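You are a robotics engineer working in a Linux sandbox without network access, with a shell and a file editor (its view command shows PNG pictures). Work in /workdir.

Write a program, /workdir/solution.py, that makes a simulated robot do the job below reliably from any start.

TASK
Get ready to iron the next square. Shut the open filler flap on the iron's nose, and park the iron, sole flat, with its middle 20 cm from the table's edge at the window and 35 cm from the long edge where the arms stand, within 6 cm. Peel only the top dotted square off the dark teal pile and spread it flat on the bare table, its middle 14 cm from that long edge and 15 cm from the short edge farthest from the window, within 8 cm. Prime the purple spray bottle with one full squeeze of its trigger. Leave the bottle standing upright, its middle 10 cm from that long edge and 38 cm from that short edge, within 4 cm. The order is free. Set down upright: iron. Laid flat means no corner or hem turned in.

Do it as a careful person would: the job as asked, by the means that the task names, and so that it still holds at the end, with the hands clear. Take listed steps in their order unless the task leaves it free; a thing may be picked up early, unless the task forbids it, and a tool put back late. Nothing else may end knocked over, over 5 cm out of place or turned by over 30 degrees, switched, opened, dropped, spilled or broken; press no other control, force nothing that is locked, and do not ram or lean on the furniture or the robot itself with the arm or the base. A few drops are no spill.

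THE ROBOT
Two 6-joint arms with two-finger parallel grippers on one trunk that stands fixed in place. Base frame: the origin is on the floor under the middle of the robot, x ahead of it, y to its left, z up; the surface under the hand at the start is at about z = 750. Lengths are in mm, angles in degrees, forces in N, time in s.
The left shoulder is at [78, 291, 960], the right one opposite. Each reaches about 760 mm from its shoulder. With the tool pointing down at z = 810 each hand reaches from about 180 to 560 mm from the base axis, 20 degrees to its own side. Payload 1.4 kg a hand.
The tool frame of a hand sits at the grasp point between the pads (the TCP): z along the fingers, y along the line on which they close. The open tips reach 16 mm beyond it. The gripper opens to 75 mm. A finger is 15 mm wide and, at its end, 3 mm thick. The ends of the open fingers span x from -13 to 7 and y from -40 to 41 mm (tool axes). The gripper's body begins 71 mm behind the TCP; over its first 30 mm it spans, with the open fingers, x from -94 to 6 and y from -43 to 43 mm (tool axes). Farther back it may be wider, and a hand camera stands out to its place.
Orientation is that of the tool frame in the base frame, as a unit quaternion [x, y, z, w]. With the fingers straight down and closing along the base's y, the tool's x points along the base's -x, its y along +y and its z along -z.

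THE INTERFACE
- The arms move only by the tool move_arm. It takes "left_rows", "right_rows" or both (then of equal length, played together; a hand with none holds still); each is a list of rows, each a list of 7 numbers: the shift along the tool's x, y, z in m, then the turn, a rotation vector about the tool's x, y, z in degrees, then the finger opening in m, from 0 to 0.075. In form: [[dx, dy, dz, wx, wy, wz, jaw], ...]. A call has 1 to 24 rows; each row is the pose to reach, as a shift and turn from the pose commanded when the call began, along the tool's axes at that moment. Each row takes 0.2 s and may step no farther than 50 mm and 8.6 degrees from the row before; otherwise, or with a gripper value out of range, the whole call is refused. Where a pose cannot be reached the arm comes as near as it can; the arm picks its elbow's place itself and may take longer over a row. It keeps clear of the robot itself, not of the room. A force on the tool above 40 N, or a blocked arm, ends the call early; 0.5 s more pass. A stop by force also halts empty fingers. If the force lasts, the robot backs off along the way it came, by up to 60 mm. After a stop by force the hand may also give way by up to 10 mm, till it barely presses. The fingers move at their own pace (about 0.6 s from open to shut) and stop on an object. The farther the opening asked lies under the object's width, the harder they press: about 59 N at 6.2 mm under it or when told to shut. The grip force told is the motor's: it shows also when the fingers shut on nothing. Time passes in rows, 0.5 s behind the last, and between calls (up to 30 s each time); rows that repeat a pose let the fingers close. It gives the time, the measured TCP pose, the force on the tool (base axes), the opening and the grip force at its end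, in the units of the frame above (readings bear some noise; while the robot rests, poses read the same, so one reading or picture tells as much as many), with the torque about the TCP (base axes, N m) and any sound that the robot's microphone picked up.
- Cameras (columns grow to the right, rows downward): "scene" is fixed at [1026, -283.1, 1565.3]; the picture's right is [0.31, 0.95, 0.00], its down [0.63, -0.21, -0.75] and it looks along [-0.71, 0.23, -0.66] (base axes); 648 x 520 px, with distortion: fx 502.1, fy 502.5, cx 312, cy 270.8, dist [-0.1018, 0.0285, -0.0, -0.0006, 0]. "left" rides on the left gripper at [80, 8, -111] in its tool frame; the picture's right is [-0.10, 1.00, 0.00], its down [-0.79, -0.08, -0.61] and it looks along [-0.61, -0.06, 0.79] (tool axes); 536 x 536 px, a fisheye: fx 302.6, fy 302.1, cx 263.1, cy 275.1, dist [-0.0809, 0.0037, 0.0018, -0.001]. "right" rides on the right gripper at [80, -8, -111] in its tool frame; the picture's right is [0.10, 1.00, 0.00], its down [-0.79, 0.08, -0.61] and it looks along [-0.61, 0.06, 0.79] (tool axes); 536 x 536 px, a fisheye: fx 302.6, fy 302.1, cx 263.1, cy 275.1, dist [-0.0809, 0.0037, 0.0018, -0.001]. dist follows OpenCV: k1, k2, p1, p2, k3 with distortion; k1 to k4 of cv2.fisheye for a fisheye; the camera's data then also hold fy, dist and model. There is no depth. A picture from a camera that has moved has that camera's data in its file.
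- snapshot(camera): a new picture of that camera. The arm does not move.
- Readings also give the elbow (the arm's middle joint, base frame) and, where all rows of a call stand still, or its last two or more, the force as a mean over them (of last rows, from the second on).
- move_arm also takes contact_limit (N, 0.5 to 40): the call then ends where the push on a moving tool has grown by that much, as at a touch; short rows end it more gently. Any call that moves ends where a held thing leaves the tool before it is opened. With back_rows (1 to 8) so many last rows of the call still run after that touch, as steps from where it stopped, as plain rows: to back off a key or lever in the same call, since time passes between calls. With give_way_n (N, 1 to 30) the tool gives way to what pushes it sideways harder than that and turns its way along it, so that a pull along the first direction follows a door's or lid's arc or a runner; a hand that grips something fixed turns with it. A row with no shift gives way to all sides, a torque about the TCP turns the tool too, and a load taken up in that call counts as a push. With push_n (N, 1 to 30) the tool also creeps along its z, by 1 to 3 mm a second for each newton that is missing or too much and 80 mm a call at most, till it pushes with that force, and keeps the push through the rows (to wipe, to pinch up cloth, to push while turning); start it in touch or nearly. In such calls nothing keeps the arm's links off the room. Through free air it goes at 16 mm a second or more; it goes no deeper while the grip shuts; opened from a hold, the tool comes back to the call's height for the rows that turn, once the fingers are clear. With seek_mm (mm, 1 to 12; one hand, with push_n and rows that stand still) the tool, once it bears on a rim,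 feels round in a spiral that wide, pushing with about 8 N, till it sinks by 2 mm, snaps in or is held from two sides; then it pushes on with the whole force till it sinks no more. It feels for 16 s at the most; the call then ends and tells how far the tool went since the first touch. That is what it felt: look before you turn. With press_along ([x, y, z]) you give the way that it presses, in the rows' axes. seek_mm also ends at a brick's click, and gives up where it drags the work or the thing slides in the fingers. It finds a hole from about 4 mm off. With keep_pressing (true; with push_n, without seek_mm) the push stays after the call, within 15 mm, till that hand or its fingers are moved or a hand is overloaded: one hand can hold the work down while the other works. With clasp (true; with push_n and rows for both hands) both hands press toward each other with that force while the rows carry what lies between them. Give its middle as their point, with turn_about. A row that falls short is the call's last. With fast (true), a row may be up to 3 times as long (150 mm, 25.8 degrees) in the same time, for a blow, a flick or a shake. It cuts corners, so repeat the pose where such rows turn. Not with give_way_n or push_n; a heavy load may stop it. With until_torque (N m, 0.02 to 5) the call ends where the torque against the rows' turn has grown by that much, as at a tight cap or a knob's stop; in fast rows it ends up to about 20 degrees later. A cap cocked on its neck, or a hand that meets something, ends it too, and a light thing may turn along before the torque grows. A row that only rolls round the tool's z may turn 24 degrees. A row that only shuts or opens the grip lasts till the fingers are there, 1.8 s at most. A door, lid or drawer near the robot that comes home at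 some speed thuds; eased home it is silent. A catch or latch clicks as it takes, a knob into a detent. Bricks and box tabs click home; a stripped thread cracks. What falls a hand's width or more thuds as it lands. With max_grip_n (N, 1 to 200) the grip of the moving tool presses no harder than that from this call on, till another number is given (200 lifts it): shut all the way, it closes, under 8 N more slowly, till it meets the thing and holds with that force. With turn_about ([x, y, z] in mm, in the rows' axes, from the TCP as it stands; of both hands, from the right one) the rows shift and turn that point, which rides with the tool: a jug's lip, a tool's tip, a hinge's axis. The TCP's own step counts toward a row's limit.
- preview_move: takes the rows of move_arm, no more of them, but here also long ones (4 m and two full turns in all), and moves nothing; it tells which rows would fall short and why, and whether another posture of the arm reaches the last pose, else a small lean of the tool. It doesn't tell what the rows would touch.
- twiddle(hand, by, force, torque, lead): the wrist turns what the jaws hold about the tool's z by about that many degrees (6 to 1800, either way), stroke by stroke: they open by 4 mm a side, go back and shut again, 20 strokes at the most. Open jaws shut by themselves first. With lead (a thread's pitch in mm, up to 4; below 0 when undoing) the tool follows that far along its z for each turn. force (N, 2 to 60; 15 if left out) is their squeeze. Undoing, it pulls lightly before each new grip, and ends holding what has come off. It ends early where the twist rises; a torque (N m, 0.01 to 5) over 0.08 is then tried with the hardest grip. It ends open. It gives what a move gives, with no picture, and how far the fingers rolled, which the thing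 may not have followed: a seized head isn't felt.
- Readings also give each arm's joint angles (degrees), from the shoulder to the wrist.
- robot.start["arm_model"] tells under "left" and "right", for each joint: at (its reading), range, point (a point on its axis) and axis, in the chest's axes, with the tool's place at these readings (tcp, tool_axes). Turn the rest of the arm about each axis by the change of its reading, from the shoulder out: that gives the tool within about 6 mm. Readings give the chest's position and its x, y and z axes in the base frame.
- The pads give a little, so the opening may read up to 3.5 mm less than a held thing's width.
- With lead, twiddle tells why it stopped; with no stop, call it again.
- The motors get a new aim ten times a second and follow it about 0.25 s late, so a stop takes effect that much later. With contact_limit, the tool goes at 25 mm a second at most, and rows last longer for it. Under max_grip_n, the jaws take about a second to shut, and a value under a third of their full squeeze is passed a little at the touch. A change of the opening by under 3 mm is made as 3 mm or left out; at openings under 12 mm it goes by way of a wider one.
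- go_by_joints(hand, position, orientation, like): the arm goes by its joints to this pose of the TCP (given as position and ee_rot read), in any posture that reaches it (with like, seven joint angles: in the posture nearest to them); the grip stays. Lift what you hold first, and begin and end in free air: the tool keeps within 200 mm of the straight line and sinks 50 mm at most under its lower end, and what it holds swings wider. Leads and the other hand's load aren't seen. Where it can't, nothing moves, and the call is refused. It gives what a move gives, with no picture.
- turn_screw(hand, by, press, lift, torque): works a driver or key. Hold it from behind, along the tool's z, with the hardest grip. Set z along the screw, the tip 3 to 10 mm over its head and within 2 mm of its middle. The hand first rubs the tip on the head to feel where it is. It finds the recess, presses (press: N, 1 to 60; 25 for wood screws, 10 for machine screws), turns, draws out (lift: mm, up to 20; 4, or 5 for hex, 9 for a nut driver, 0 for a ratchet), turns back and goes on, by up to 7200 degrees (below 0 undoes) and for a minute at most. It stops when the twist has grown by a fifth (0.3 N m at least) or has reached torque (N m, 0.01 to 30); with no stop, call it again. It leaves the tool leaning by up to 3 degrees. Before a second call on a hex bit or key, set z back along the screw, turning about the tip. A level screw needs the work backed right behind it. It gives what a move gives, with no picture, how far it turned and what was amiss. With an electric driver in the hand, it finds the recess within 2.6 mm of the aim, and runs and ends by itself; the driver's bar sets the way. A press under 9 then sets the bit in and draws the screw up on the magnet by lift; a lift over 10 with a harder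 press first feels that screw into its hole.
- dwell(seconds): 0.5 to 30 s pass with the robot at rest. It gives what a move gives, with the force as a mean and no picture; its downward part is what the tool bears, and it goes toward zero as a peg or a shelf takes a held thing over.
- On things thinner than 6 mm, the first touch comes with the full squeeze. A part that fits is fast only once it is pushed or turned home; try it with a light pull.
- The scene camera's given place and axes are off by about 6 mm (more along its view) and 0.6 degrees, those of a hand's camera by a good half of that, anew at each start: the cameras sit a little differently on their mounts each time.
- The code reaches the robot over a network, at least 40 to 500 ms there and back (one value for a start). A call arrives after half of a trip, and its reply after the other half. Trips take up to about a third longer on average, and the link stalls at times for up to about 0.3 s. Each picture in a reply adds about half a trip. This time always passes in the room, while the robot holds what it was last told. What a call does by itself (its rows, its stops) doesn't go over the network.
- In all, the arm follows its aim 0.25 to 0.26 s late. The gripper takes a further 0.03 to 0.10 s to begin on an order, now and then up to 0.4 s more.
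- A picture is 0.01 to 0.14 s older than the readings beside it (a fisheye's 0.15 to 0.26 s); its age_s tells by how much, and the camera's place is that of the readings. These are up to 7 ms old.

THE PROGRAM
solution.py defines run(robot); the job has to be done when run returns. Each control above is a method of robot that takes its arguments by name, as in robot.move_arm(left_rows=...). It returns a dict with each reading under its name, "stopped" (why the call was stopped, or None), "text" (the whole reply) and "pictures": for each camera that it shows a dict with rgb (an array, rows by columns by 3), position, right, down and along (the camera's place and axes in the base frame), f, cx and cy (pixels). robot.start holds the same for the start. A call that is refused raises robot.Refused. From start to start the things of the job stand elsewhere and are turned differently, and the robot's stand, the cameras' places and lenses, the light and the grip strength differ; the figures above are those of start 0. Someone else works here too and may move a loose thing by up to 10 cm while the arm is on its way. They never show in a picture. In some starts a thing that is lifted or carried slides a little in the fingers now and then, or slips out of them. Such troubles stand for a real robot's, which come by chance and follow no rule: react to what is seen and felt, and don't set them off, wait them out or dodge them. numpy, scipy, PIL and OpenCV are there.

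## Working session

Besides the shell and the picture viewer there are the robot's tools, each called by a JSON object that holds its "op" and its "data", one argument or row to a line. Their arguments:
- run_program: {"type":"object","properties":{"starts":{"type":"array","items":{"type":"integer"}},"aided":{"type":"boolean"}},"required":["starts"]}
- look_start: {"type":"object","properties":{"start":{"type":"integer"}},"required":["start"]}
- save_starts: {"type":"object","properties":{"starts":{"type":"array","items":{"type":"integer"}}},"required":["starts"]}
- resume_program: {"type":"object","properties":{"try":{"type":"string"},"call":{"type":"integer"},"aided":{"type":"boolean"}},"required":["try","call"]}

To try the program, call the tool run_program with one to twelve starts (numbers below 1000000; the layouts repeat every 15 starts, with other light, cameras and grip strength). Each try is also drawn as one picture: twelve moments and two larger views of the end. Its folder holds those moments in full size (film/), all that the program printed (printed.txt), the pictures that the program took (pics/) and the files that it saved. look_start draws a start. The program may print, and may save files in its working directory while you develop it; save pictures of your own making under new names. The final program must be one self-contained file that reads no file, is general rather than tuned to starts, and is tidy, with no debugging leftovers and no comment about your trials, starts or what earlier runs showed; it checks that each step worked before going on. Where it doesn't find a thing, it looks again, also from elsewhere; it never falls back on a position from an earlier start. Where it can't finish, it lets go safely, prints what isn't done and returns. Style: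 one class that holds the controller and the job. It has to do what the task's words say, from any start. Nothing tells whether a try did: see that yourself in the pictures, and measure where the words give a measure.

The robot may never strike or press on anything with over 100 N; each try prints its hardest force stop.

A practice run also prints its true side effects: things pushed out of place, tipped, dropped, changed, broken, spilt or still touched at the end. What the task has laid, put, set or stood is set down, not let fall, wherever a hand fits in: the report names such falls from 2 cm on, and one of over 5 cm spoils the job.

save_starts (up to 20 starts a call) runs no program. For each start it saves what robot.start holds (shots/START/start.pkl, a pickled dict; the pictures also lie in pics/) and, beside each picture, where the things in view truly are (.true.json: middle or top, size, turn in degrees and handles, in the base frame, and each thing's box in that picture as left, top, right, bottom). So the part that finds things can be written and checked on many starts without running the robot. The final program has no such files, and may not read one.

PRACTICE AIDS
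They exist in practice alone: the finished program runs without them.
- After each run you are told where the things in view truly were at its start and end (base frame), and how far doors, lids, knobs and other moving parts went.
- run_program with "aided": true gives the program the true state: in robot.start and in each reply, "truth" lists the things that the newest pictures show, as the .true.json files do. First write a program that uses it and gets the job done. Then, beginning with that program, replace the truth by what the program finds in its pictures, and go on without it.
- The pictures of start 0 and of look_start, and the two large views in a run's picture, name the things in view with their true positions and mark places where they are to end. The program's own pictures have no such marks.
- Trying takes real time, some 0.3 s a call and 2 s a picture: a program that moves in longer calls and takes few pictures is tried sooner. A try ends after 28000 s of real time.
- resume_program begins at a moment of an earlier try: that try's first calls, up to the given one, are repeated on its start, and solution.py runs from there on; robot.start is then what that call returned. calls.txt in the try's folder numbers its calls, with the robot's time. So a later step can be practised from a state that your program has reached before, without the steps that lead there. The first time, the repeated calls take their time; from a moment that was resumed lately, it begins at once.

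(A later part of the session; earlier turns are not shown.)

View /workdir/out/sq015b.png

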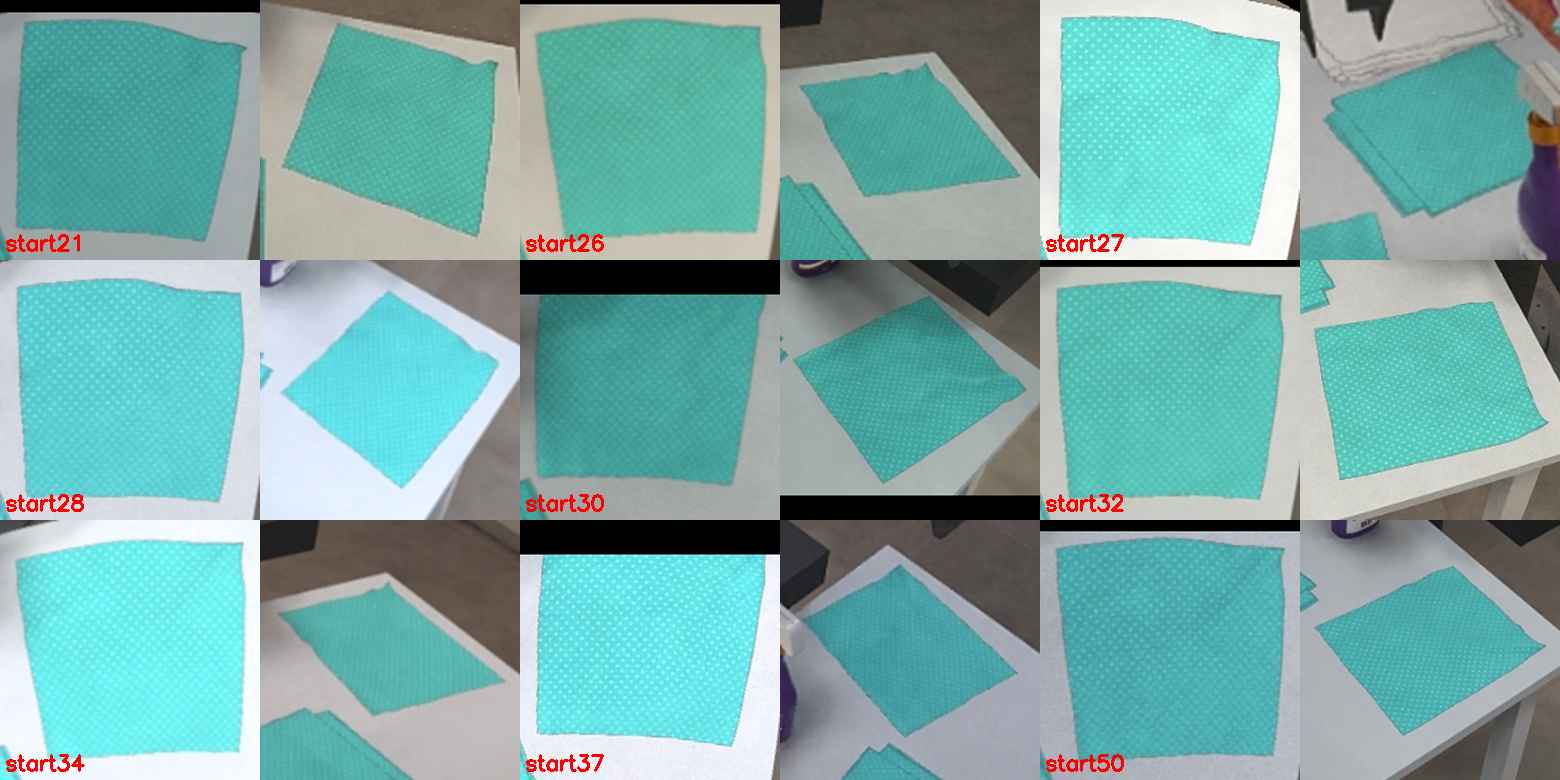

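{"op": "run_program", "data": {
  "starts": [1006,2013,3008,4014,5005,6014,70001,123456,777777,31415,900007],
  "aided": false
}}

```text
start 1006: the program ran to its end; ended at 199 s after 155 calls; force stops 0; side effects: none; picture: runs/016_start1006/film.png
truly, at the start (base frame, mm): iron filler flap middle [429.0, -158.0, 875.0], turned to 78.4 degrees (shut 0.0, open 100.0); iron middle [371.0, -193.0, 813.0], turned -149.0 degrees; white table top [788.0, 25.0, 750.0], turned -90.0 degrees; top dotted square middle [616.0, 257.0, 755.0], its own corners [[478.0, 344.0, 754.0], [510.0, 143.0, 755.0], [750.0, 168.0, 755.0], [729.0, 375.0, 753.0]], 100% lying open; table front corner top [390.0, 500.0, 750.0], turned -90.0 degrees; small spray bottle trigger middle [376.0, 206.0, 930.0], turned to -0.0 degrees (shut 0.0, open 20.0); small spray bottle middle [407.0, 211.0, 862.0], turned 9.0 degrees; iron steam button middle [377.0, -199.0, 868.0], slid to -0.0 (shut 0.0, open 5.0); iron heat dial middle [334.0, -215.0, 814.0], turned to 0.0 degrees (shut 0.0, open 270.0); iron spray button middle [368.0, -184.0, 868.0], slid to -0.0 (shut 0.0, open 5.0); iron steam knob middle [396.0, -178.0, 867.0], turned to 0.0 degrees (shut 0.0, open 90.0); pale napkin middle [430.0, -169.0, 755.0], its own corners [[307.0, -79.0, 754.0], [347.0, -282.0, 756.0], [544.0, -267.0, 754.0], [537.0, -57.0, 754.0]], 96% lying open; dotted square middle [616.0, 252.0, 752.0], its own corners [[480.0, 343.0, 751.0], [508.0, 129.0, 752.0], [748.0, 160.0, 751.0], [727.0, 374.0, 751.0]], 100% lying open; dotted square middle [617.0, 255.0, 754.0], its own corners [[481.0, 343.0, 753.0], [510.0, 139.0, 754.0], [751.0, 163.0, 754.0], [728.0, 374.0, 752.0]], 100%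 lying open; dotted square middle [615.0, 263.0, 753.0], its own corners [[494.0, 365.0, 752.0], [513.0, 137.0, 754.0], [750.0, 162.0, 753.0], [703.0, 386.0, 752.0]], 100% lying open; dotted square middle [617.0, 253.0, 753.0], its own corners [[479.0, 345.0, 751.0], [511.0, 133.0, 753.0], [752.0, 159.0, 753.0], [728.0, 375.0, 751.0]], 100% lying open
truly, at the end (base frame, mm): iron filler flap middle [663.0, -395.0, 838.0], turned to -0.0 degrees (shut 0.0, open 100.0); iron middle [596.0, -395.0, 811.0], turned 180.0 degrees; white table top [788.0, 25.0, 750.0], turned -90.0 degrees; top dotted square middle [406.0, 512.0, 751.0], its own corners [[289.0, 615.0, 758.0], [277.0, 425.0, 751.0], [517.0, 396.0, 750.0], [539.0, 604.0, 750.0]], 100% lying open; table front corner top [390.0, 500.0, 750.0], turned -90.0 degrees; small spray bottle trigger middle [318.0, 267.0, 930.0], turned to -0.0 degrees (shut 0.0, open 20.0); small spray bottle middle [349.0, 268.0, 862.0], turned 1.0 degrees; iron heat dial middle [552.0, -395.0, 814.0], turned to 0.0 degrees (shut 0.0, open 270.0); iron steam button middle [599.0, -403.0, 867.0], slid to -0.0 (shut 0.0, open 5.0); iron spray button middle [599.0, -386.0, 867.0], slid to -0.0 (shut 0.0, open 5.0); iron steam knob middle [625.0, -395.0, 865.0], turned to 0.0 degrees (shut 0.0, open 90.0); pale napkin middle [430.0, -169.0, 755.0], its own corners [[307.0, -77.0, 754.0], [345.0, -283.0, 755.0], [545.0, -267.0, 754.0], [537.0, -57.0, 754.0]], 97% lying open; dotted square middle [615.0, 263.0, 754.0], its own corners [[494.0, 365.0, 752.0], [513.0, 137.0, 754.0], [750.0, 162.0, 753.0], [703.0, 386.0, 752.0]], 100% lying open; dotted square middle [615.0, 266.0, 751.0], its own corners [[493.0, 370.0, 750.0], [515.0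, 135.0, 751.0], [752.0, 167.0, 751.0], [700.0, 392.0, 750.0]], 100% lying open; dotted square middle [615.0, 262.0, 752.0], its own corners [[493.0, 366.0, 751.0], [517.0, 132.0, 752.0], [753.0, 162.0, 752.0], [697.0, 389.0, 751.0]], 100% lying open; dotted square middle [616.0, 256.0, 754.0], its own corners [[481.0, 344.0, 753.0], [508.0, 142.0, 755.0], [749.0, 164.0, 754.0], [727.0, 375.0, 755.0]], 100% lying open
truly, parts that move: iron filler flap turns from 0 (shut) to 100 (open) degrees: 78.4 at the start, -0 to 78.4 on the way, -0 at the end; small spray bottle trigger turns from 0 (shut) to 20 (open) degrees: -0 at the start, -0 to 20 on the way, -0 at the end; iron steam button slides from 0 (shut) to 5 (open) mm: -0 at the start, -0 to -0 on the way, -0 at the end; iron heat dial turns from 0 (shut) to 270 (open) degrees: 0 at the start, 0 to 0 on the way, 0 at the end; iron spray button slides from 0 (shut) to 5 (open) mm: -0 at the start, -0 to -0 on the way, -0 at the end; iron steam knob turns from 0 (shut) to 90 (open) degrees: 0 at the start, 0 to 0 on the way, 0 at the end

start 2013: the program ran to its end; ended at 170 s after 128 calls; force stops 0; side effects: none; picture: runs/016_start2013/film.png
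truly, at the start (base frame, mm): iron filler flap middle [507.0, -235.0, 875.0], turned to 78.3 degrees (shut 0.0, open 100.0); iron middle [465.0, -289.0, 812.0], turned -127.0 degrees; white table top [787.0, -25.0, 750.0], turned -90.0 degrees; top dotted square middle [616.0, 207.0, 755.0], its own corners [[478.0, 294.0, 754.0], [510.0, 93.0, 755.0], [750.0, 118.0, 755.0], [729.0, 325.0, 753.0]], 100% lying open; table front corner top [390.0, 450.0, 750.0], turned -90.0 degrees; small spray bottle trigger middle [285.0, 157.0, 930.0], turned to -0.0 degrees (shut 0.0, open 20.0); small spray bottle middle [307.0, 136.0, 862.0], turned -43.0 degrees; iron heat dial middle [439.0, -323.0, 814.0], turned to 0.0 degrees (shut 0.0, open 270.0); iron spray button middle [460.0, -282.0, 868.0], slid to -0.0 (shut 0.0, open 5.0); iron steam button middle [474.0, -292.0, 868.0], slid to -0.0 (shut 0.0, open 5.0); iron steam knob middle [483.0, -266.0, 867.0], turned to 0.0 degrees (shut 0.0, open 90.0); pale napkin middle [430.0, -214.0, 754.0], its own corners [[312.0, -114.0, 754.0], [317.0, -324.0, 755.0], [547.0, -314.0, 755.0], [542.0, -105.0, 754.0]], 100% lying open; dotted square middle [615.0, 213.0, 753.0], its own corners [[494.0, 315.0, 752.0], [513.0, 87.0, 754.0], [750.0, 112.0, 753.0], [703.0, 336.0, 752.0]], 100% lying open; dotted square middle [616.0, 202.0, 752.0], its own corners [[480.0, 293.0, 751.0], [508.0, 79.0, 752.0], [748.0, 110.0, 751.0], [727.0, 324.0, 751.0]], 100% lying open; dotted square middle [615.0, 212.0, 752.0], its own corners [[494.0, 316.0, 751.0], [517.0, 81.0, 752.0], [753.0, 112.0, 752.0], [698.0, 339.0, 751.0]], 100% lying open; dotted square middle [617.0, 205.0, 754.0], its own corners [[480.0, 293.0, 753.0], [510.0, 89.0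, 754.0], [751.0, 113.0, 754.0], [728.0, 324.0, 752.0]], 100% lying open
truly, at the end (base frame, mm): iron filler flap middle [661.0, -448.0, 838.0], turned to -0.0 degrees (shut 0.0, open 100.0); iron middle [594.0, -448.0, 811.0], turned 180.0 degrees; white table top [787.0, -25.0, 750.0], turned -90.0 degrees; top dotted square middle [400.0, 462.0, 751.0], its own corners [[291.0, 576.0, 751.0], [266.0, 384.0, 751.0], [503.0, 339.0, 750.0], [539.0, 544.0, 750.0]], 100% lying open; table front corner top [390.0, 450.0, 750.0], turned -90.0 degrees; small spray bottle trigger middle [315.0, 217.0, 930.0], turned to -0.0 degrees (shut 0.0, open 20.0); small spray bottle middle [346.0, 218.0, 862.0], turned 1.0 degrees; iron heat dial middle [550.0, -448.0, 814.0], turned to 0.0 degrees (shut 0.0, open 270.0); iron steam button middle [597.0, -457.0, 867.0], slid to -0.0 (shut 0.0, open 5.0); iron spray button middle [597.0, -440.0, 867.0], slid to -0.0 (shut 0.0, open 5.0); iron steam knob middle [623.0, -448.0, 865.0], turned to 0.0 degrees (shut 0.0, open 90.0); pale napkin middle [430.0, -214.0, 755.0], its own corners [[312.0, -115.0, 754.0], [317.0, -324.0, 755.0], [547.0, -314.0, 754.0], [542.0, -105.0, 754.0]], 100% lying open; dotted square middle [613.0, 214.0, 754.0], its own corners [[492.0, 315.0, 752.0], [512.0, 87.0, 754.0], [749.0, 114.0, 752.0], [701.0, 338.0, 752.0]], 100% lying open; dotted square middle [613.0, 217.0, 751.0], its own corners [[491.0, 320.0, 750.0], [514.0, 85.0, 751.0], [751.0, 119.0, 751.0], [698.0, 344.0, 750.0]], 100% lying open
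truly, parts that move: iron filler flap turns from 0 (shut) to 100 (open) degrees: 78.3 at the start, -0 to 78.3 on the way, -0 at the end; small spray bottle trigger turns from 0 (shut) to 20 (open) degrees: -0 at the start, -0 to 20 on the way, -0 at the end; iron heat dial turns from 0 (shut) to 270 (open) degrees: 0 at the start, 0 to 0 on the way, 0 at the end; iron spray button slides from 0 (shut) to 5 (open) mm: -0 at the start, -0 to -0 on the way, -0 at the end; iron steam button slides from 0 (shut) to 5 (open) mm: -0 at the start, -0 to -0 on the way, -0 at the end; iron steam knob turns from 0 (shut) to 90 (open) degrees: 0 at the start, 0 to 0 on the way, 0 at the end

start 3008: the program ran to its end; ended at 182 s after 136 calls; force stops 0; side effects: none; picture: runs/016_start3008/film.png
truly, at the start (base frame, mm): iron filler flap middle [380.0, -163.0, 875.0], turned to 78.7 degrees (shut 0.0, open 100.0); iron middle [317.0, -188.0, 812.0], turned -159.0 degrees; white table top [738.0, -25.0, 750.0], turned -90.0 degrees; top dotted square middle [566.0, 208.0, 755.0], its own corners [[428.0, 294.0, 754.0], [460.0, 93.0, 755.0], [700.0, 118.0, 755.0], [679.0, 325.0, 753.0]], 100% lying open; table front corner top [340.0, 450.0, 750.0], turned -90.0 degrees; small spray bottle trigger middle [263.0, 139.0, 930.0], turned to -0.0 degrees (shut 0.0, open 20.0); small spray bottle middle [289.0, 122.0, 862.0], turned -32.0 degrees; iron steam button middle [322.0, -195.0, 868.0], slid to -0.0 (shut 0.0, open 5.0); iron spray button middle [316.0, -179.0, 868.0], slid to -0.0 (shut 0.0, open 5.0); iron heat dial middle [277.0, -203.0, 814.0], turned to 0.0 degrees (shut 0.0, open 270.0); iron steam knob middle [344.0, -177.0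, 867.0], turned to 0.0 degrees (shut 0.0, open 90.0); pale napkin middle [382.0, -213.0, 754.0], its own corners [[265.0, -117.0, 754.0], [269.0, -320.0, 755.0], [500.0, -312.0, 754.0], [492.0, -103.0, 754.0]], 100% lying open; dotted square middle [565.0, 213.0, 753.0], its own corners [[444.0, 315.0, 752.0], [463.0, 87.0, 754.0], [700.0, 112.0, 753.0], [653.0, 336.0, 752.0]], 100% lying open; dotted square middle [566.0, 202.0, 752.0], its own corners [[429.0, 293.0, 751.0], [458.0, 79.0, 752.0], [698.0, 110.0, 751.0], [677.0, 324.0, 751.0]], 100% lying open; dotted square middle [567.0, 205.0, 754.0], its own corners [[430.0, 293.0, 753.0], [460.0, 89.0, 754.0], [701.0, 113.0, 754.0], [678.0, 324.0, 752.0]], 100% lying open; dotted square middle [565.0, 212.0, 752.0], its own corners [[444.0, 316.0, 751.0], [467.0, 82.0, 752.0], [703.0, 112.0, 752.0], [648.0, 339.0, 751.0]], 100% lying open
truly, at the end (base frame, mm): iron filler flap middle [611.0, -446.0, 838.0], turned to -0.0 degrees (shut 0.0, open 100.0); iron middle [544.0, -445.0, 811.0], turned 180.0 degrees; white table top [738.0, -25.0, 750.0], turned -90.0 degrees; top dotted square middle [359.0, 471.0, 751.0], its own corners [[236.0, 562.0, 759.0], [239.0, 374.0, 751.0], [478.0, 364.0, 750.0], [484.0, 573.0, 750.0]], 100% lying open; table front corner top [340.0, 450.0, 750.0], turned -90.0 degrees; small spray bottle trigger middle [263.0, 228.0, 930.0], turned to -0.0 degrees (shut 0.0, open 20.0); small spray bottle middle [293.0, 226.0, 862.0], turned -4.0 degrees; iron steam button middle [547.0, -454.0, 867.0], slid to -0.0 (shut 0.0, open 5.0); iron spray button middle [547.0, -437.0, 867.0], slid to -0.0 (shut 0.0, open 5.0); iron heat dial middle [500.0, -445.0, 814.0], turned to 0.0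 degrees (shut 0.0, open 270.0); iron steam knob middle [573.0, -446.0, 865.0], turned to 0.0 degrees (shut 0.0, open 90.0); pale napkin middle [382.0, -213.0, 755.0], its own corners [[265.0, -117.0, 755.0], [269.0, -320.0, 755.0], [500.0, -312.0, 754.0], [492.0, -103.0, 754.0]], 100% lying open; striped blanket middle [598.0, -305.0, 752.0], its own corners [[238.0, 53.0, 752.0], [289.0, -663.0, 749.0], [951.0, -661.0, 752.0], [936.0, 57.0, 752.0]], 100% lying open; dotted square middle [564.0, 213.0, 754.0], its own corners [[443.0, 315.0, 752.0], [463.0, 87.0, 754.0], [700.0, 113.0, 753.0], [652.0, 337.0, 752.0]], 100% lying open; dotted square middle [565.0, 216.0, 751.0], its own corners [[442.0, 320.0, 750.0], [466.0, 85.0, 751.0], [702.0, 118.0, 751.0], [650.0, 343.0, 750.0]], 100% lying open; dotted square middle [565.0, 212.0, 752.0], its own corners [[443.0, 316.0, 751.0], [467.0, 81.0, 752.0], [703.0, 112.0, 752.0], [647.0, 340.0, 751.0]], 100% lying open
truly, parts that move: iron filler flap turns from 0 (shut) to 100 (open) degrees: 78.7 at the start, -0 to 78.7 on the way, -0 at the end; small spray bottle trigger turns from 0 (shut) to 20 (open) degrees: -0 at the start, -0 to 20 on the way, -0 at the end; iron steam button slides from 0 (shut) to 5 (open) mm: -0 at the start, -0 to -0 on the way, -0 at the end; iron spray button slides from 0 (shut) to 5 (open) mm: -0 at the start, -0 to -0 on the way, -0 at the end; iron heat dial turns from 0 (shut) to 270 (open) degrees: 0 at the start, 0 to 0 on the way, 0 at the end; iron steam knob turns from 0 (shut) to 90 (open) degrees: 0 at the start, 0 to 0 on the way, 0 at the end

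start 4014: the program ran to its end; ended at 180 s after 138 calls; force stops 0; side effects: none; picture: runs/016_start4014/film.png
truly, at the start (base frame, mm): iron filler flap middle [464.0, -151.0, 875.0], turned to 78.2 degrees (shut 0.0, open 100.0); iron middle [437.0, -213.0, 813.0], turned -114.0 degrees; white table top [738.0, 25.0, 750.0], turned -90.0 degrees; top dotted square middle [566.0, 258.0, 755.0], its own corners [[428.0, 344.0, 754.0], [460.0, 143.0, 755.0], [700.0, 168.0, 755.0], [679.0, 375.0, 753.0]], 100% lying open; table front corner top [340.0, 500.0, 750.0], turned -90.0 degrees; small spray bottle trigger middle [218.0, 182.0, 930.0], turned to -0.0 degrees (shut 0.0, open 20.0); small spray bottle middle [243.0, 200.0, 862.0], turned 36.0 degrees; iron spray button middle [430.0, -208.0, 868.0], slid to -0.0 (shut 0.0, open 5.0); iron steam button middle [446.0, -214.0, 868.0], slid to -0.0 (shut 0.0, open 5.0); iron heat dial middle [419.0, -253.0, 814.0], turned to 0.0 degrees (shut 0.0, open 270.0); iron steam knob middle [449.0, -187.0, 867.0], turned to 0.0 degrees (shut 0.0, open 90.0); pale napkin middle [381.0, -165.0, 754.0], its own corners [[264.0, -65.0, 754.0], [268.0, -275.0, 755.0], [497.0, -265.0, 754.0], [493.0, -57.0, 754.0]], 100% lying open; dotted square middle [565.0, 263.0, 753.0], its own corners [[444.0, 365.0, 752.0], [463.0, 137.0, 754.0], [700.0, 162.0, 753.0], [653.0, 386.0, 752.0]], 100% lying open; dotted square middle [565.0, 262.0, 752.0], its own corners [[444.0, 366.0, 751.0], [467.0, 132.0, 752.0], [703.0, 162.0, 752.0], [648.0, 389.0, 751.0]], 100% lying open; dotted square middle [567.0, 255.0, 754.0], its own corners [[430.0, 343.0, 753.0], [460.0, 139.0, 754.0], [701.0, 163.0, 754.0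], [678.0, 374.0, 752.0]], 100% lying open; dotted square middle [566.0, 252.0, 752.0], its own corners [[429.0, 343.0, 751.0], [458.0, 129.0, 752.0], [698.0, 160.0, 751.0], [677.0, 374.0, 751.0]], 100% lying open
truly, at the end (base frame, mm): iron filler flap middle [603.0, -401.0, 838.0], turned to -0.0 degrees (shut 0.0, open 100.0); iron middle [536.0, -400.0, 811.0], turned 179.0 degrees; white table top [738.0, 25.0, 750.0], turned -90.0 degrees; top dotted square middle [351.0, 515.0, 751.0], its own corners [[243.0, 629.0, 755.0], [216.0, 440.0, 751.0], [452.0, 391.0, 750.0], [492.0, 595.0, 750.0]], 100% lying open; table front corner top [340.0, 500.0, 750.0], turned -90.0 degrees; small spray bottle trigger middle [261.0, 272.0, 930.0], turned to -0.0 degrees (shut 0.0, open 20.0); small spray bottle middle [292.0, 271.0, 862.0], turned -3.0 degrees; iron steam button middle [539.0, -409.0, 867.0], slid to -0.0 (shut 0.0, open 5.0); iron spray button middle [539.0, -392.0, 867.0], slid to -0.0 (shut 0.0, open 5.0); iron heat dial middle [493.0, -400.0, 814.0], turned to 0.0 degrees (shut 0.0, open 270.0); iron steam knob middle [566.0, -401.0, 865.0], turned to 0.0 degrees (shut 0.0, open 90.0); dotted square middle [564.0, 263.0, 754.0], its own corners [[443.0, 365.0, 752.0], [462.0, 138.0, 754.0], [699.0, 163.0, 753.0], [652.0, 387.0, 752.0]], 100% lying open; dotted square middle [565.0, 267.0, 751.0], its own corners [[442.0, 370.0, 750.0], [465.0, 136.0, 751.0], [701.0, 168.0, 751.0], [650.0, 393.0, 750.0]], 100% lying open; dotted square middle [564.0, 263.0, 752.0], its own corners [[443.0, 366.0, 751.0], [466.0, 132.0, 752.0], [702.0, 162.0, 752.0], [647.0, 390.0, 751.0]], 100% lying open; dotted square middle [565.0, 255.0, 754.0], its own corners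 [[429.0, 343.0, 754.0], [459.0, 140.0, 754.0], [699.0, 165.0, 754.0], [674.0, 376.0, 755.0]], 100% lying open; dotted square middle [567.0, 254.0, 753.0], its own corners [[428.0, 345.0, 751.0], [460.0, 134.0, 753.0], [701.0, 160.0, 753.0], [677.0, 376.0, 751.0]], 100% lying open
truly, parts that move: iron filler flap turns from 0 (shut) to 100 (open) degrees: 78.2 at the start, -0 to 78.2 on the way, -0 at the end; small spray bottle trigger turns from 0 (shut) to 20 (open) degrees: -0 at the start, -0 to 20 on the way, -0 at the end; iron spray button slides from 0 (shut) to 5 (open) mm: -0 at the start, -0 to -0 on the way, -0 at the end; iron steam button slides from 0 (shut) to 5 (open) mm: -0 at the start, -0 to -0 on the way, -0 at the end; iron heat dial turns from 0 (shut) to 270 (open) degrees: 0 at the start, 0 to 0 on the way, 0 at the end; iron steam knob turns from 0 (shut) to 90 (open) degrees: 0 at the start, 0 to 0 on the way, 0 at the end

start 5005: the program ran to its end; ended at 164 s after 133 calls; force stops 0; side effects: none; picture: runs/016_start5005/film.png
truly, at the start (base frame, mm): iron filler flap middle [389.0, -205.0, 875.0], turned to 78.7 degrees (shut 0.0, open 100.0); iron middle [325.0, -230.0, 813.0], turned -159.0 degrees; white table top [737.0, -25.0, 750.0], turned -90.0 degrees; top dotted square middle [566.0, 207.0, 755.0], its own corners [[428.0, 294.0, 754.0], [460.0, 93.0, 755.0], [700.0, 118.0, 755.0], [679.0, 325.0, 753.0]], 100% lying open; table front corner top [340.0, 450.0, 750.0], turned -90.0 degrees; small spray bottle trigger middle [276.0, 165.0, 930.0], turned to -0.0 degrees (shut 0.0, open 20.0); small spray bottle middle [256.0, 142.0, 862.0], turned -132.0 degrees; iron steam button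 middle [331.0, -237.0, 868.0], slid to -0.0 (shut 0.0, open 5.0); iron spray button middle [325.0, -221.0, 868.0], slid to -0.0 (shut 0.0, open 5.0); iron steam knob middle [353.0, -219.0, 867.0], turned to 0.0 degrees (shut 0.0, open 90.0); iron heat dial middle [285.0, -245.0, 815.0], turned to 0.0 degrees (shut 0.0, open 270.0); pale napkin middle [378.0, -212.0, 754.0], its own corners [[261.0, -112.0, 754.0], [264.0, -318.0, 757.0], [495.0, -313.0, 754.0], [492.0, -103.0, 754.0]], 100% lying open; dotted square middle [565.0, 213.0, 753.0], its own corners [[444.0, 315.0, 752.0], [463.0, 87.0, 754.0], [700.0, 112.0, 753.0], [653.0, 336.0, 752.0]], 100% lying open; dotted square middle [567.0, 205.0, 754.0], its own corners [[430.0, 293.0, 753.0], [460.0, 89.0, 754.0], [701.0, 113.0, 754.0], [678.0, 324.0, 752.0]], 100% lying open; dotted square middle [566.0, 202.0, 752.0], its own corners [[430.0, 293.0, 751.0], [458.0, 79.0, 752.0], [698.0, 110.0, 751.0], [677.0, 324.0, 751.0]], 100% lying open; dotted square middle [565.0, 212.0, 752.0], its own corners [[444.0, 316.0, 751.0], [467.0, 81.0, 752.0], [703.0, 112.0, 752.0], [648.0, 339.0, 751.0]], 100% lying open
truly, at the end (base frame, mm): iron filler flap middle [603.0, -439.0, 838.0], turned to -0.0 degrees (shut 0.0, open 100.0); iron middle [535.0, -439.0, 811.0], turned -180.0 degrees; white table top [737.0, -25.0, 750.0], turned -90.0 degrees; top dotted square middle [346.0, 464.0, 751.0], its own corners [[248.0, 582.0, 763.0], [211.0, 389.0, 751.0], [448.0, 340.0, 750.0], [486.0, 545.0, 750.0]], 100% lying open; table front corner top [340.0, 450.0, 750.0], turned -90.0 degrees; small spray bottle trigger middle [327.0, 220.0, 930.0], turned to -0.0 degrees (shut 0.0, open 20.0); small spray bottle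 middle [297.0, 227.0, 862.0], turned 166.0 degrees; iron steam button middle [538.0, -448.0, 867.0], slid to -0.0 (shut 0.0, open 5.0); iron spray button middle [538.0, -431.0, 867.0], slid to -0.0 (shut 0.0, open 5.0); iron heat dial middle [492.0, -439.0, 814.0], turned to 0.0 degrees (shut 0.0, open 270.0); iron steam knob middle [565.0, -439.0, 865.0], turned to 0.0 degrees (shut 0.0, open 90.0); pale napkin middle [378.0, -212.0, 755.0], its own corners [[261.0, -112.0, 754.0], [264.0, -319.0, 755.0], [495.0, -313.0, 754.0], [492.0, -103.0, 754.0]], 100% lying open; striped blanket middle [598.0, -305.0, 752.0], its own corners [[238.0, 53.0, 752.0], [318.0, -652.0, 751.0], [951.0, -661.0, 752.0], [936.0, 57.0, 752.0]], 100% lying open; dotted square middle [565.0, 213.0, 754.0], its own corners [[444.0, 315.0, 752.0], [463.0, 87.0, 754.0], [700.0, 112.0, 753.0], [653.0, 336.0, 752.0]], 100% lying open; dotted square middle [565.0, 216.0, 751.0], its own corners [[443.0, 320.0, 750.0], [465.0, 85.0, 751.0], [702.0, 117.0, 751.0], [651.0, 342.0, 750.0]], 100% lying open; dotted square middle [565.0, 212.0, 752.0], its own corners [[443.0, 316.0, 751.0], [467.0, 82.0, 752.0], [703.0, 112.0, 752.0], [648.0, 339.0, 751.0]], 100% lying open
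truly, parts that move: iron filler flap turns from 0 (shut) to 100 (open) degrees: 78.7 at the start, -0 to 78.7 on the way, -0 at the end; small spray bottle trigger turns from 0 (shut) to 20 (open) degrees: -0 at the start, -0 to 20 on the way, -0 at the end; iron steam button slides from 0 (shut) to 5 (open) mm: -0 at the start, -0 to -0 on the way, -0 at the end; iron spray button slides from 0 (shut) to 5 (open) mm: -0 at the start, -0 to -0 on the way, -0 at the end; iron steam knob turns from 0 (shut) to 90 (open) degrees: 0 at the start, 0 to 0 on the way, 0 at the end; iron heat dial turns from 0 (shut) to 270 (open) degrees: 0 at the start, 0 to 0 on the way, 0 at the end

start 6014: the program ran to its end; ended at 195 s after 136 calls; force stops 0; side effects: none; picture: runs/016_start6014/film.png
truly, at the start (base frame, mm): iron filler flap middle [457.0, -153.0, 874.0], turned to 78.4 degrees (shut 0.0, open 100.0); iron middle [437.0, -218.0, 813.0], turned -107.0 degrees; white table top [737.0, -25.0, 750.0], turned -90.0 degrees; top dotted square middle [566.0, 207.0, 755.0], its own corners [[428.0, 294.0, 754.0], [460.0, 93.0, 755.0], [700.0, 118.0, 755.0], [679.0, 325.0, 753.0]], 100% lying open; table front corner top [340.0, 450.0, 750.0], turned -90.0 degrees; small spray bottle trigger middle [226.0, 120.0, 930.0], turned to -0.0 degrees (shut 0.0, open 20.0); small spray bottle middle [257.0, 118.0, 862.0], turned -4.0 degrees; iron heat dial middle [425.0, -260.0, 815.0], turned to 0.0 degrees (shut 0.0, open 270.0); iron spray button middle [430.0, -213.0, 868.0], slid to -0.0 (shut 0.0, open 5.0); iron steam button middle [446.0, -218.0, 868.0], slid to -0.0 (shut 0.0, open 5.0); iron steam knob middle [446.0, -190.0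, 867.0], turned to 0.0 degrees (shut 0.0, open 90.0); pale napkin middle [379.0, -211.0, 755.0], its own corners [[260.0, -115.0, 754.0], [271.0, -324.0, 755.0], [501.0, -302.0, 754.0], [479.0, -97.0, 754.0]], 100% lying open; dotted square middle [565.0, 213.0, 753.0], its own corners [[444.0, 315.0, 752.0], [463.0, 87.0, 754.0], [700.0, 112.0, 753.0], [653.0, 336.0, 752.0]], 100% lying open; dotted square middle [565.0, 212.0, 752.0], its own corners [[444.0, 316.0, 751.0], [467.0, 81.0, 752.0], [703.0, 112.0, 752.0], [648.0, 339.0, 751.0]], 100% lying open; dotted square middle [567.0, 205.0, 754.0], its own corners [[430.0, 293.0, 753.0], [460.0, 89.0, 754.0], [701.0, 113.0, 754.0], [678.0, 324.0, 752.0]], 100% lying open; dotted square middle [566.0, 216.0, 751.0], its own corners [[443.0, 320.0, 750.0], [466.0, 85.0, 751.0], [702.0, 117.0, 751.0], [651.0, 342.0, 750.0]], 100% lying open
truly, at the end (base frame, mm): iron filler flap middle [611.0, -445.0, 838.0], turned to -0.0 degrees (shut 0.0, open 100.0); iron middle [544.0, -445.0, 811.0], turned 180.0 degrees; white table top [737.0, -25.0, 750.0], turned -90.0 degrees; top dotted square middle [359.0, 467.0, 751.0], its own corners [[242.0, 570.0, 755.0], [236.0, 376.0, 751.0], [472.0, 354.0, 750.0], [491.0, 562.0, 750.0]], 100% lying open; table front corner top [340.0, 450.0, 750.0], turned -90.0 degrees; small spray bottle trigger middle [262.0, 222.0, 930.0], turned to -0.0 degrees (shut 0.0, open 20.0); small spray bottle middle [293.0, 222.0, 862.0], turned 1.0 degrees; iron steam button middle [547.0, -454.0, 867.0], slid to -0.0 (shut 0.0, open 5.0); iron spray button middle [547.0, -437.0, 867.0], slid to -0.0 (shut 0.0, open 5.0); iron heat dial middle [501.0, -445.0, 814.0], turned to 0.0 degrees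 (shut 0.0, open 270.0); iron steam knob middle [573.0, -445.0, 865.0], turned to 0.0 degrees (shut 0.0, open 90.0); pale napkin middle [379.0, -211.0, 755.0], its own corners [[260.0, -115.0, 754.0], [271.0, -324.0, 755.0], [501.0, -303.0, 754.0], [480.0, -97.0, 754.0]], 100% lying open; striped blanket middle [597.0, -305.0, 752.0], its own corners [[238.0, 53.0, 752.0], [258.0, -669.0, 750.0], [951.0, -661.0, 752.0], [936.0, 57.0, 752.0]], 100% lying open; dotted square middle [565.0, 213.0, 754.0], its own corners [[444.0, 315.0, 752.0], [463.0, 87.0, 754.0], [700.0, 112.0, 753.0], [653.0, 336.0, 752.0]], 100% lying open; dotted square middle [565.0, 216.0, 751.0], its own corners [[443.0, 320.0, 750.0], [466.0, 85.0, 751.0], [702.0, 117.0, 751.0], [651.0, 342.0, 750.0]], 100% lying open; dotted square middle [565.0, 212.0, 752.0], its own corners [[443.0, 316.0, 751.0], [467.0, 81.0, 752.0], [703.0, 112.0, 752.0], [648.0, 339.0, 751.0]], 100% lying open
truly, parts that move: iron filler flap turns from 0 (shut) to 100 (open) degrees: 78.4 at the start, -0 to 78.4 on the way, -0 at the end; small spray bottle trigger turns from 0 (shut) to 20 (open) degrees: -0 at the start, -0 to 20 on the way, -0 at the end; iron heat dial turns from 0 (shut) to 270 (open) degrees: 0 at the start, 0 to 0 on the way, 0 at the end; iron spray button slides from 0 (shut) to 5 (open) mm: -0 at the start, -0 to -0 on the way, -0 at the end; iron steam button slides from 0 (shut) to 5 (open) mm: -0 at the start, -0 to -0 on the way, -0 at the end; iron steam knob turns from 0 (shut) to 90 (open) degrees: 0 at the start, 0 to 0 on the way, 0 at the end

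start 70001: the program ran to its end; ended at 182 s after 136 calls; force stops 0; side effects: none; picture: runs/016_start70001/film.png
truly, at the start (base frame, mm): iron filler flap middle [426.0, -146.0, 874.0], turned to 78.3 degrees (shut 0.0, open 100.0); iron middle [380.0, -197.0, 813.0], turned -132.0 degrees; white table top [737.0, -25.0, 750.0], turned -90.0 degrees; top dotted square middle [566.0, 207.0, 755.0], its own corners [[428.0, 294.0, 754.0], [460.0, 93.0, 755.0], [700.0, 118.0, 755.0], [679.0, 325.0, 753.0]], 100% lying open; table front corner top [340.0, 450.0, 750.0], turned -90.0 degrees; small spray bottle trigger middle [261.0, 131.0, 930.0], turned to -0.0 degrees (shut 0.0, open 20.0); small spray bottle middle [238.0, 152.0, 862.0], turned 137.0 degrees; iron heat dial middle [351.0, -230.0, 815.0], turned to 0.0 degrees (shut 0.0, open 270.0); iron steam button middle [389.0, -201.0, 868.0], slid to -0.0 (shut 0.0, open 5.0); iron spray button middle [376.0, -189.0, 868.0], slid to -0.0 (shut 0.0, open 5.0); iron steam knob middle [400.0, -175.0, 867.0], turned to 0.0 degrees (shut 0.0, open 90.0); pale napkin middle [384.0, -209.0, 754.0], its own corners [[265.0, -112.0, 754.0], [276.0, -319.0, 755.0], [501.0, -309.0, 754.0], [495.0, -99.0, 755.0]], 100% lying open; dotted square middle [565.0, 213.0, 753.0], its own corners [[444.0, 315.0, 752.0], [463.0, 87.0, 754.0], [700.0, 112.0, 753.0], [653.0, 336.0, 752.0]], 100% lying open; dotted square middle [565.0, 212.0, 752.0], its own corners [[444.0, 316.0, 751.0], [467.0, 81.0, 752.0], [703.0, 112.0, 752.0], [648.0, 339.0, 751.0]], 100% lying open; dotted square middle [567.0, 205.0, 754.0], its own corners [[430.0, 293.0, 753.0], [460.0, 89.0, 754.0], [701.0, 113.0,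 754.0], [678.0, 324.0, 752.0]], 100% lying open; dotted square middle [566.0, 216.0, 751.0], its own corners [[443.0, 320.0, 750.0], [466.0, 85.0, 751.0], [702.0, 117.0, 751.0], [651.0, 342.0, 750.0]], 100% lying open
truly, at the end (base frame, mm): iron filler flap middle [605.0, -448.0, 838.0], turned to -0.0 degrees (shut 0.0, open 100.0); iron middle [537.0, -447.0, 811.0], turned 179.0 degrees; white table top [737.0, -25.0, 750.0], turned -90.0 degrees; top dotted square middle [360.0, 472.0, 751.0], its own corners [[236.0, 563.0, 755.0], [239.0, 377.0, 751.0], [478.0, 365.0, 750.0], [486.0, 573.0, 750.0]], 100% lying open; table front corner top [340.0, 450.0, 750.0], turned -90.0 degrees; small spray bottle trigger middle [326.0, 215.0, 930.0], turned to -0.0 degrees (shut 0.0, open 20.0); small spray bottle middle [297.0, 223.0, 862.0], turned 165.0 degrees; iron steam button middle [540.0, -455.0, 867.0], slid to -0.0 (shut 0.0, open 5.0); iron spray button middle [541.0, -438.0, 867.0], slid to -0.0 (shut 0.0, open 5.0); iron heat dial middle [494.0, -446.0, 814.0], turned to 0.0 degrees (shut 0.0, open 270.0); iron steam knob middle [567.0, -447.0, 865.0], turned to 0.0 degrees (shut 0.0, open 90.0); pale napkin middle [384.0, -209.0, 755.0], its own corners [[265.0, -112.0, 754.0], [276.0, -320.0, 755.0], [501.0, -308.0, 754.0], [495.0, -99.0, 755.0]], 100% lying open; striped blanket middle [597.0, -305.0, 752.0], its own corners [[238.0, 53.0, 752.0], [277.0, -666.0, 748.0], [951.0, -661.0, 752.0], [936.0, 57.0, 752.0]], 100% lying open; dotted square middle [564.0, 213.0, 754.0], its own corners [[443.0, 315.0, 752.0], [463.0, 87.0, 754.0], [700.0, 113.0, 753.0], [652.0, 337.0, 752.0]], 100% lying open; dotted square middle [565.0, 216.0, 751.0], its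 own corners [[442.0, 320.0, 750.0], [465.0, 85.0, 751.0], [702.0, 118.0, 751.0], [650.0, 343.0, 750.0]], 100% lying open; dotted square middle [565.0, 212.0, 752.0], its own corners [[443.0, 316.0, 751.0], [467.0, 82.0, 752.0], [703.0, 112.0, 752.0], [647.0, 339.0, 751.0]], 100% lying open
truly, parts that move: iron filler flap turns from 0 (shut) to 100 (open) degrees: 78.3 at the start, -0 to 78.3 on the way, -0 at the end; small spray bottle trigger turns from 0 (shut) to 20 (open) degrees: -0 at the start, -0 to 20 on the way, -0 at the end; iron heat dial turns from 0 (shut) to 270 (open) degrees: 0 at the start, 0 to 0 on the way, 0 at the end; iron steam button slides from 0 (shut) to 5 (open) mm: -0 at the start, -0 to -0 on the way, -0 at the end; iron spray button slides from 0 (shut) to 5 (open) mm: -0 at the start, -0 to -0 on the way, -0 at the end; iron steam knob turns from 0 (shut) to 90 (open) degrees: 0 at the start, 0 to 0 on the way, 0 at the end

start 123456: the program ran to its end; ended at 179 s after 133 calls; force stops 0; side effects: none; picture: runs/016_start123456/film.png
truly, at the start (base frame, mm): iron filler flap middle [416.0, -250.0, 875.0], turned to 79.0 degrees (shut 0.0, open 100.0); iron middle [351.0, -271.0, 813.0], turned -162.0 degrees; white table top [737.0, -25.0, 750.0], turned -90.0 degrees; top dotted square middle [566.0, 207.0, 755.0], its own corners [[428.0, 294.0, 754.0], [460.0, 93.0, 755.0], [700.0, 118.0, 755.0], [679.0, 325.0, 753.0]], 100% lying open; table front corner top [340.0, 450.0, 750.0], turned -90.0 degrees; small spray bottle trigger middle [365.0, 121.0, 930.0], turned to -0.0 degrees (shut 0.0, open 20.0); small spray bottle middle [343.0, 143.0, 862.0], turned 135.0 degrees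; iron spray button middle [351.0, -262.0, 868.0], slid to -0.0 (shut 0.0, open 5.0); iron steam knob middle [379.0, -262.0, 867.0], turned to 0.0 degrees (shut 0.0, open 90.0); iron steam button middle [356.0, -278.0, 868.0], slid to -0.0 (shut 0.0, open 5.0); iron heat dial middle [310.0, -284.0, 815.0], turned to 0.0 degrees (shut 0.0, open 270.0); pale napkin middle [401.0, -221.0, 754.0], its own corners [[281.0, -128.0, 755.0], [293.0, -332.0, 753.0], [522.0, -315.0, 754.0], [505.0, -106.0, 755.0]], 100% lying open; dotted square middle [566.0, 202.0, 752.0], its own corners [[430.0, 293.0, 751.0], [458.0, 79.0, 752.0], [698.0, 110.0, 751.0], [677.0, 324.0, 751.0]], 100% lying open; dotted square middle [567.0, 205.0, 754.0], its own corners [[430.0, 293.0, 753.0], [460.0, 89.0, 754.0], [701.0, 113.0, 754.0], [678.0, 324.0, 752.0]], 100% lying open; dotted square middle [565.0, 213.0, 753.0], its own corners [[444.0, 315.0, 752.0], [463.0, 87.0, 754.0], [700.0, 112.0, 753.0], [653.0, 336.0, 752.0]], 100% lying open; dotted square middle [567.0, 203.0, 753.0], its own corners [[429.0, 295.0, 751.0], [461.0, 83.0, 753.0], [702.0, 109.0, 753.0], [678.0, 325.0, 751.0]], 100% lying open
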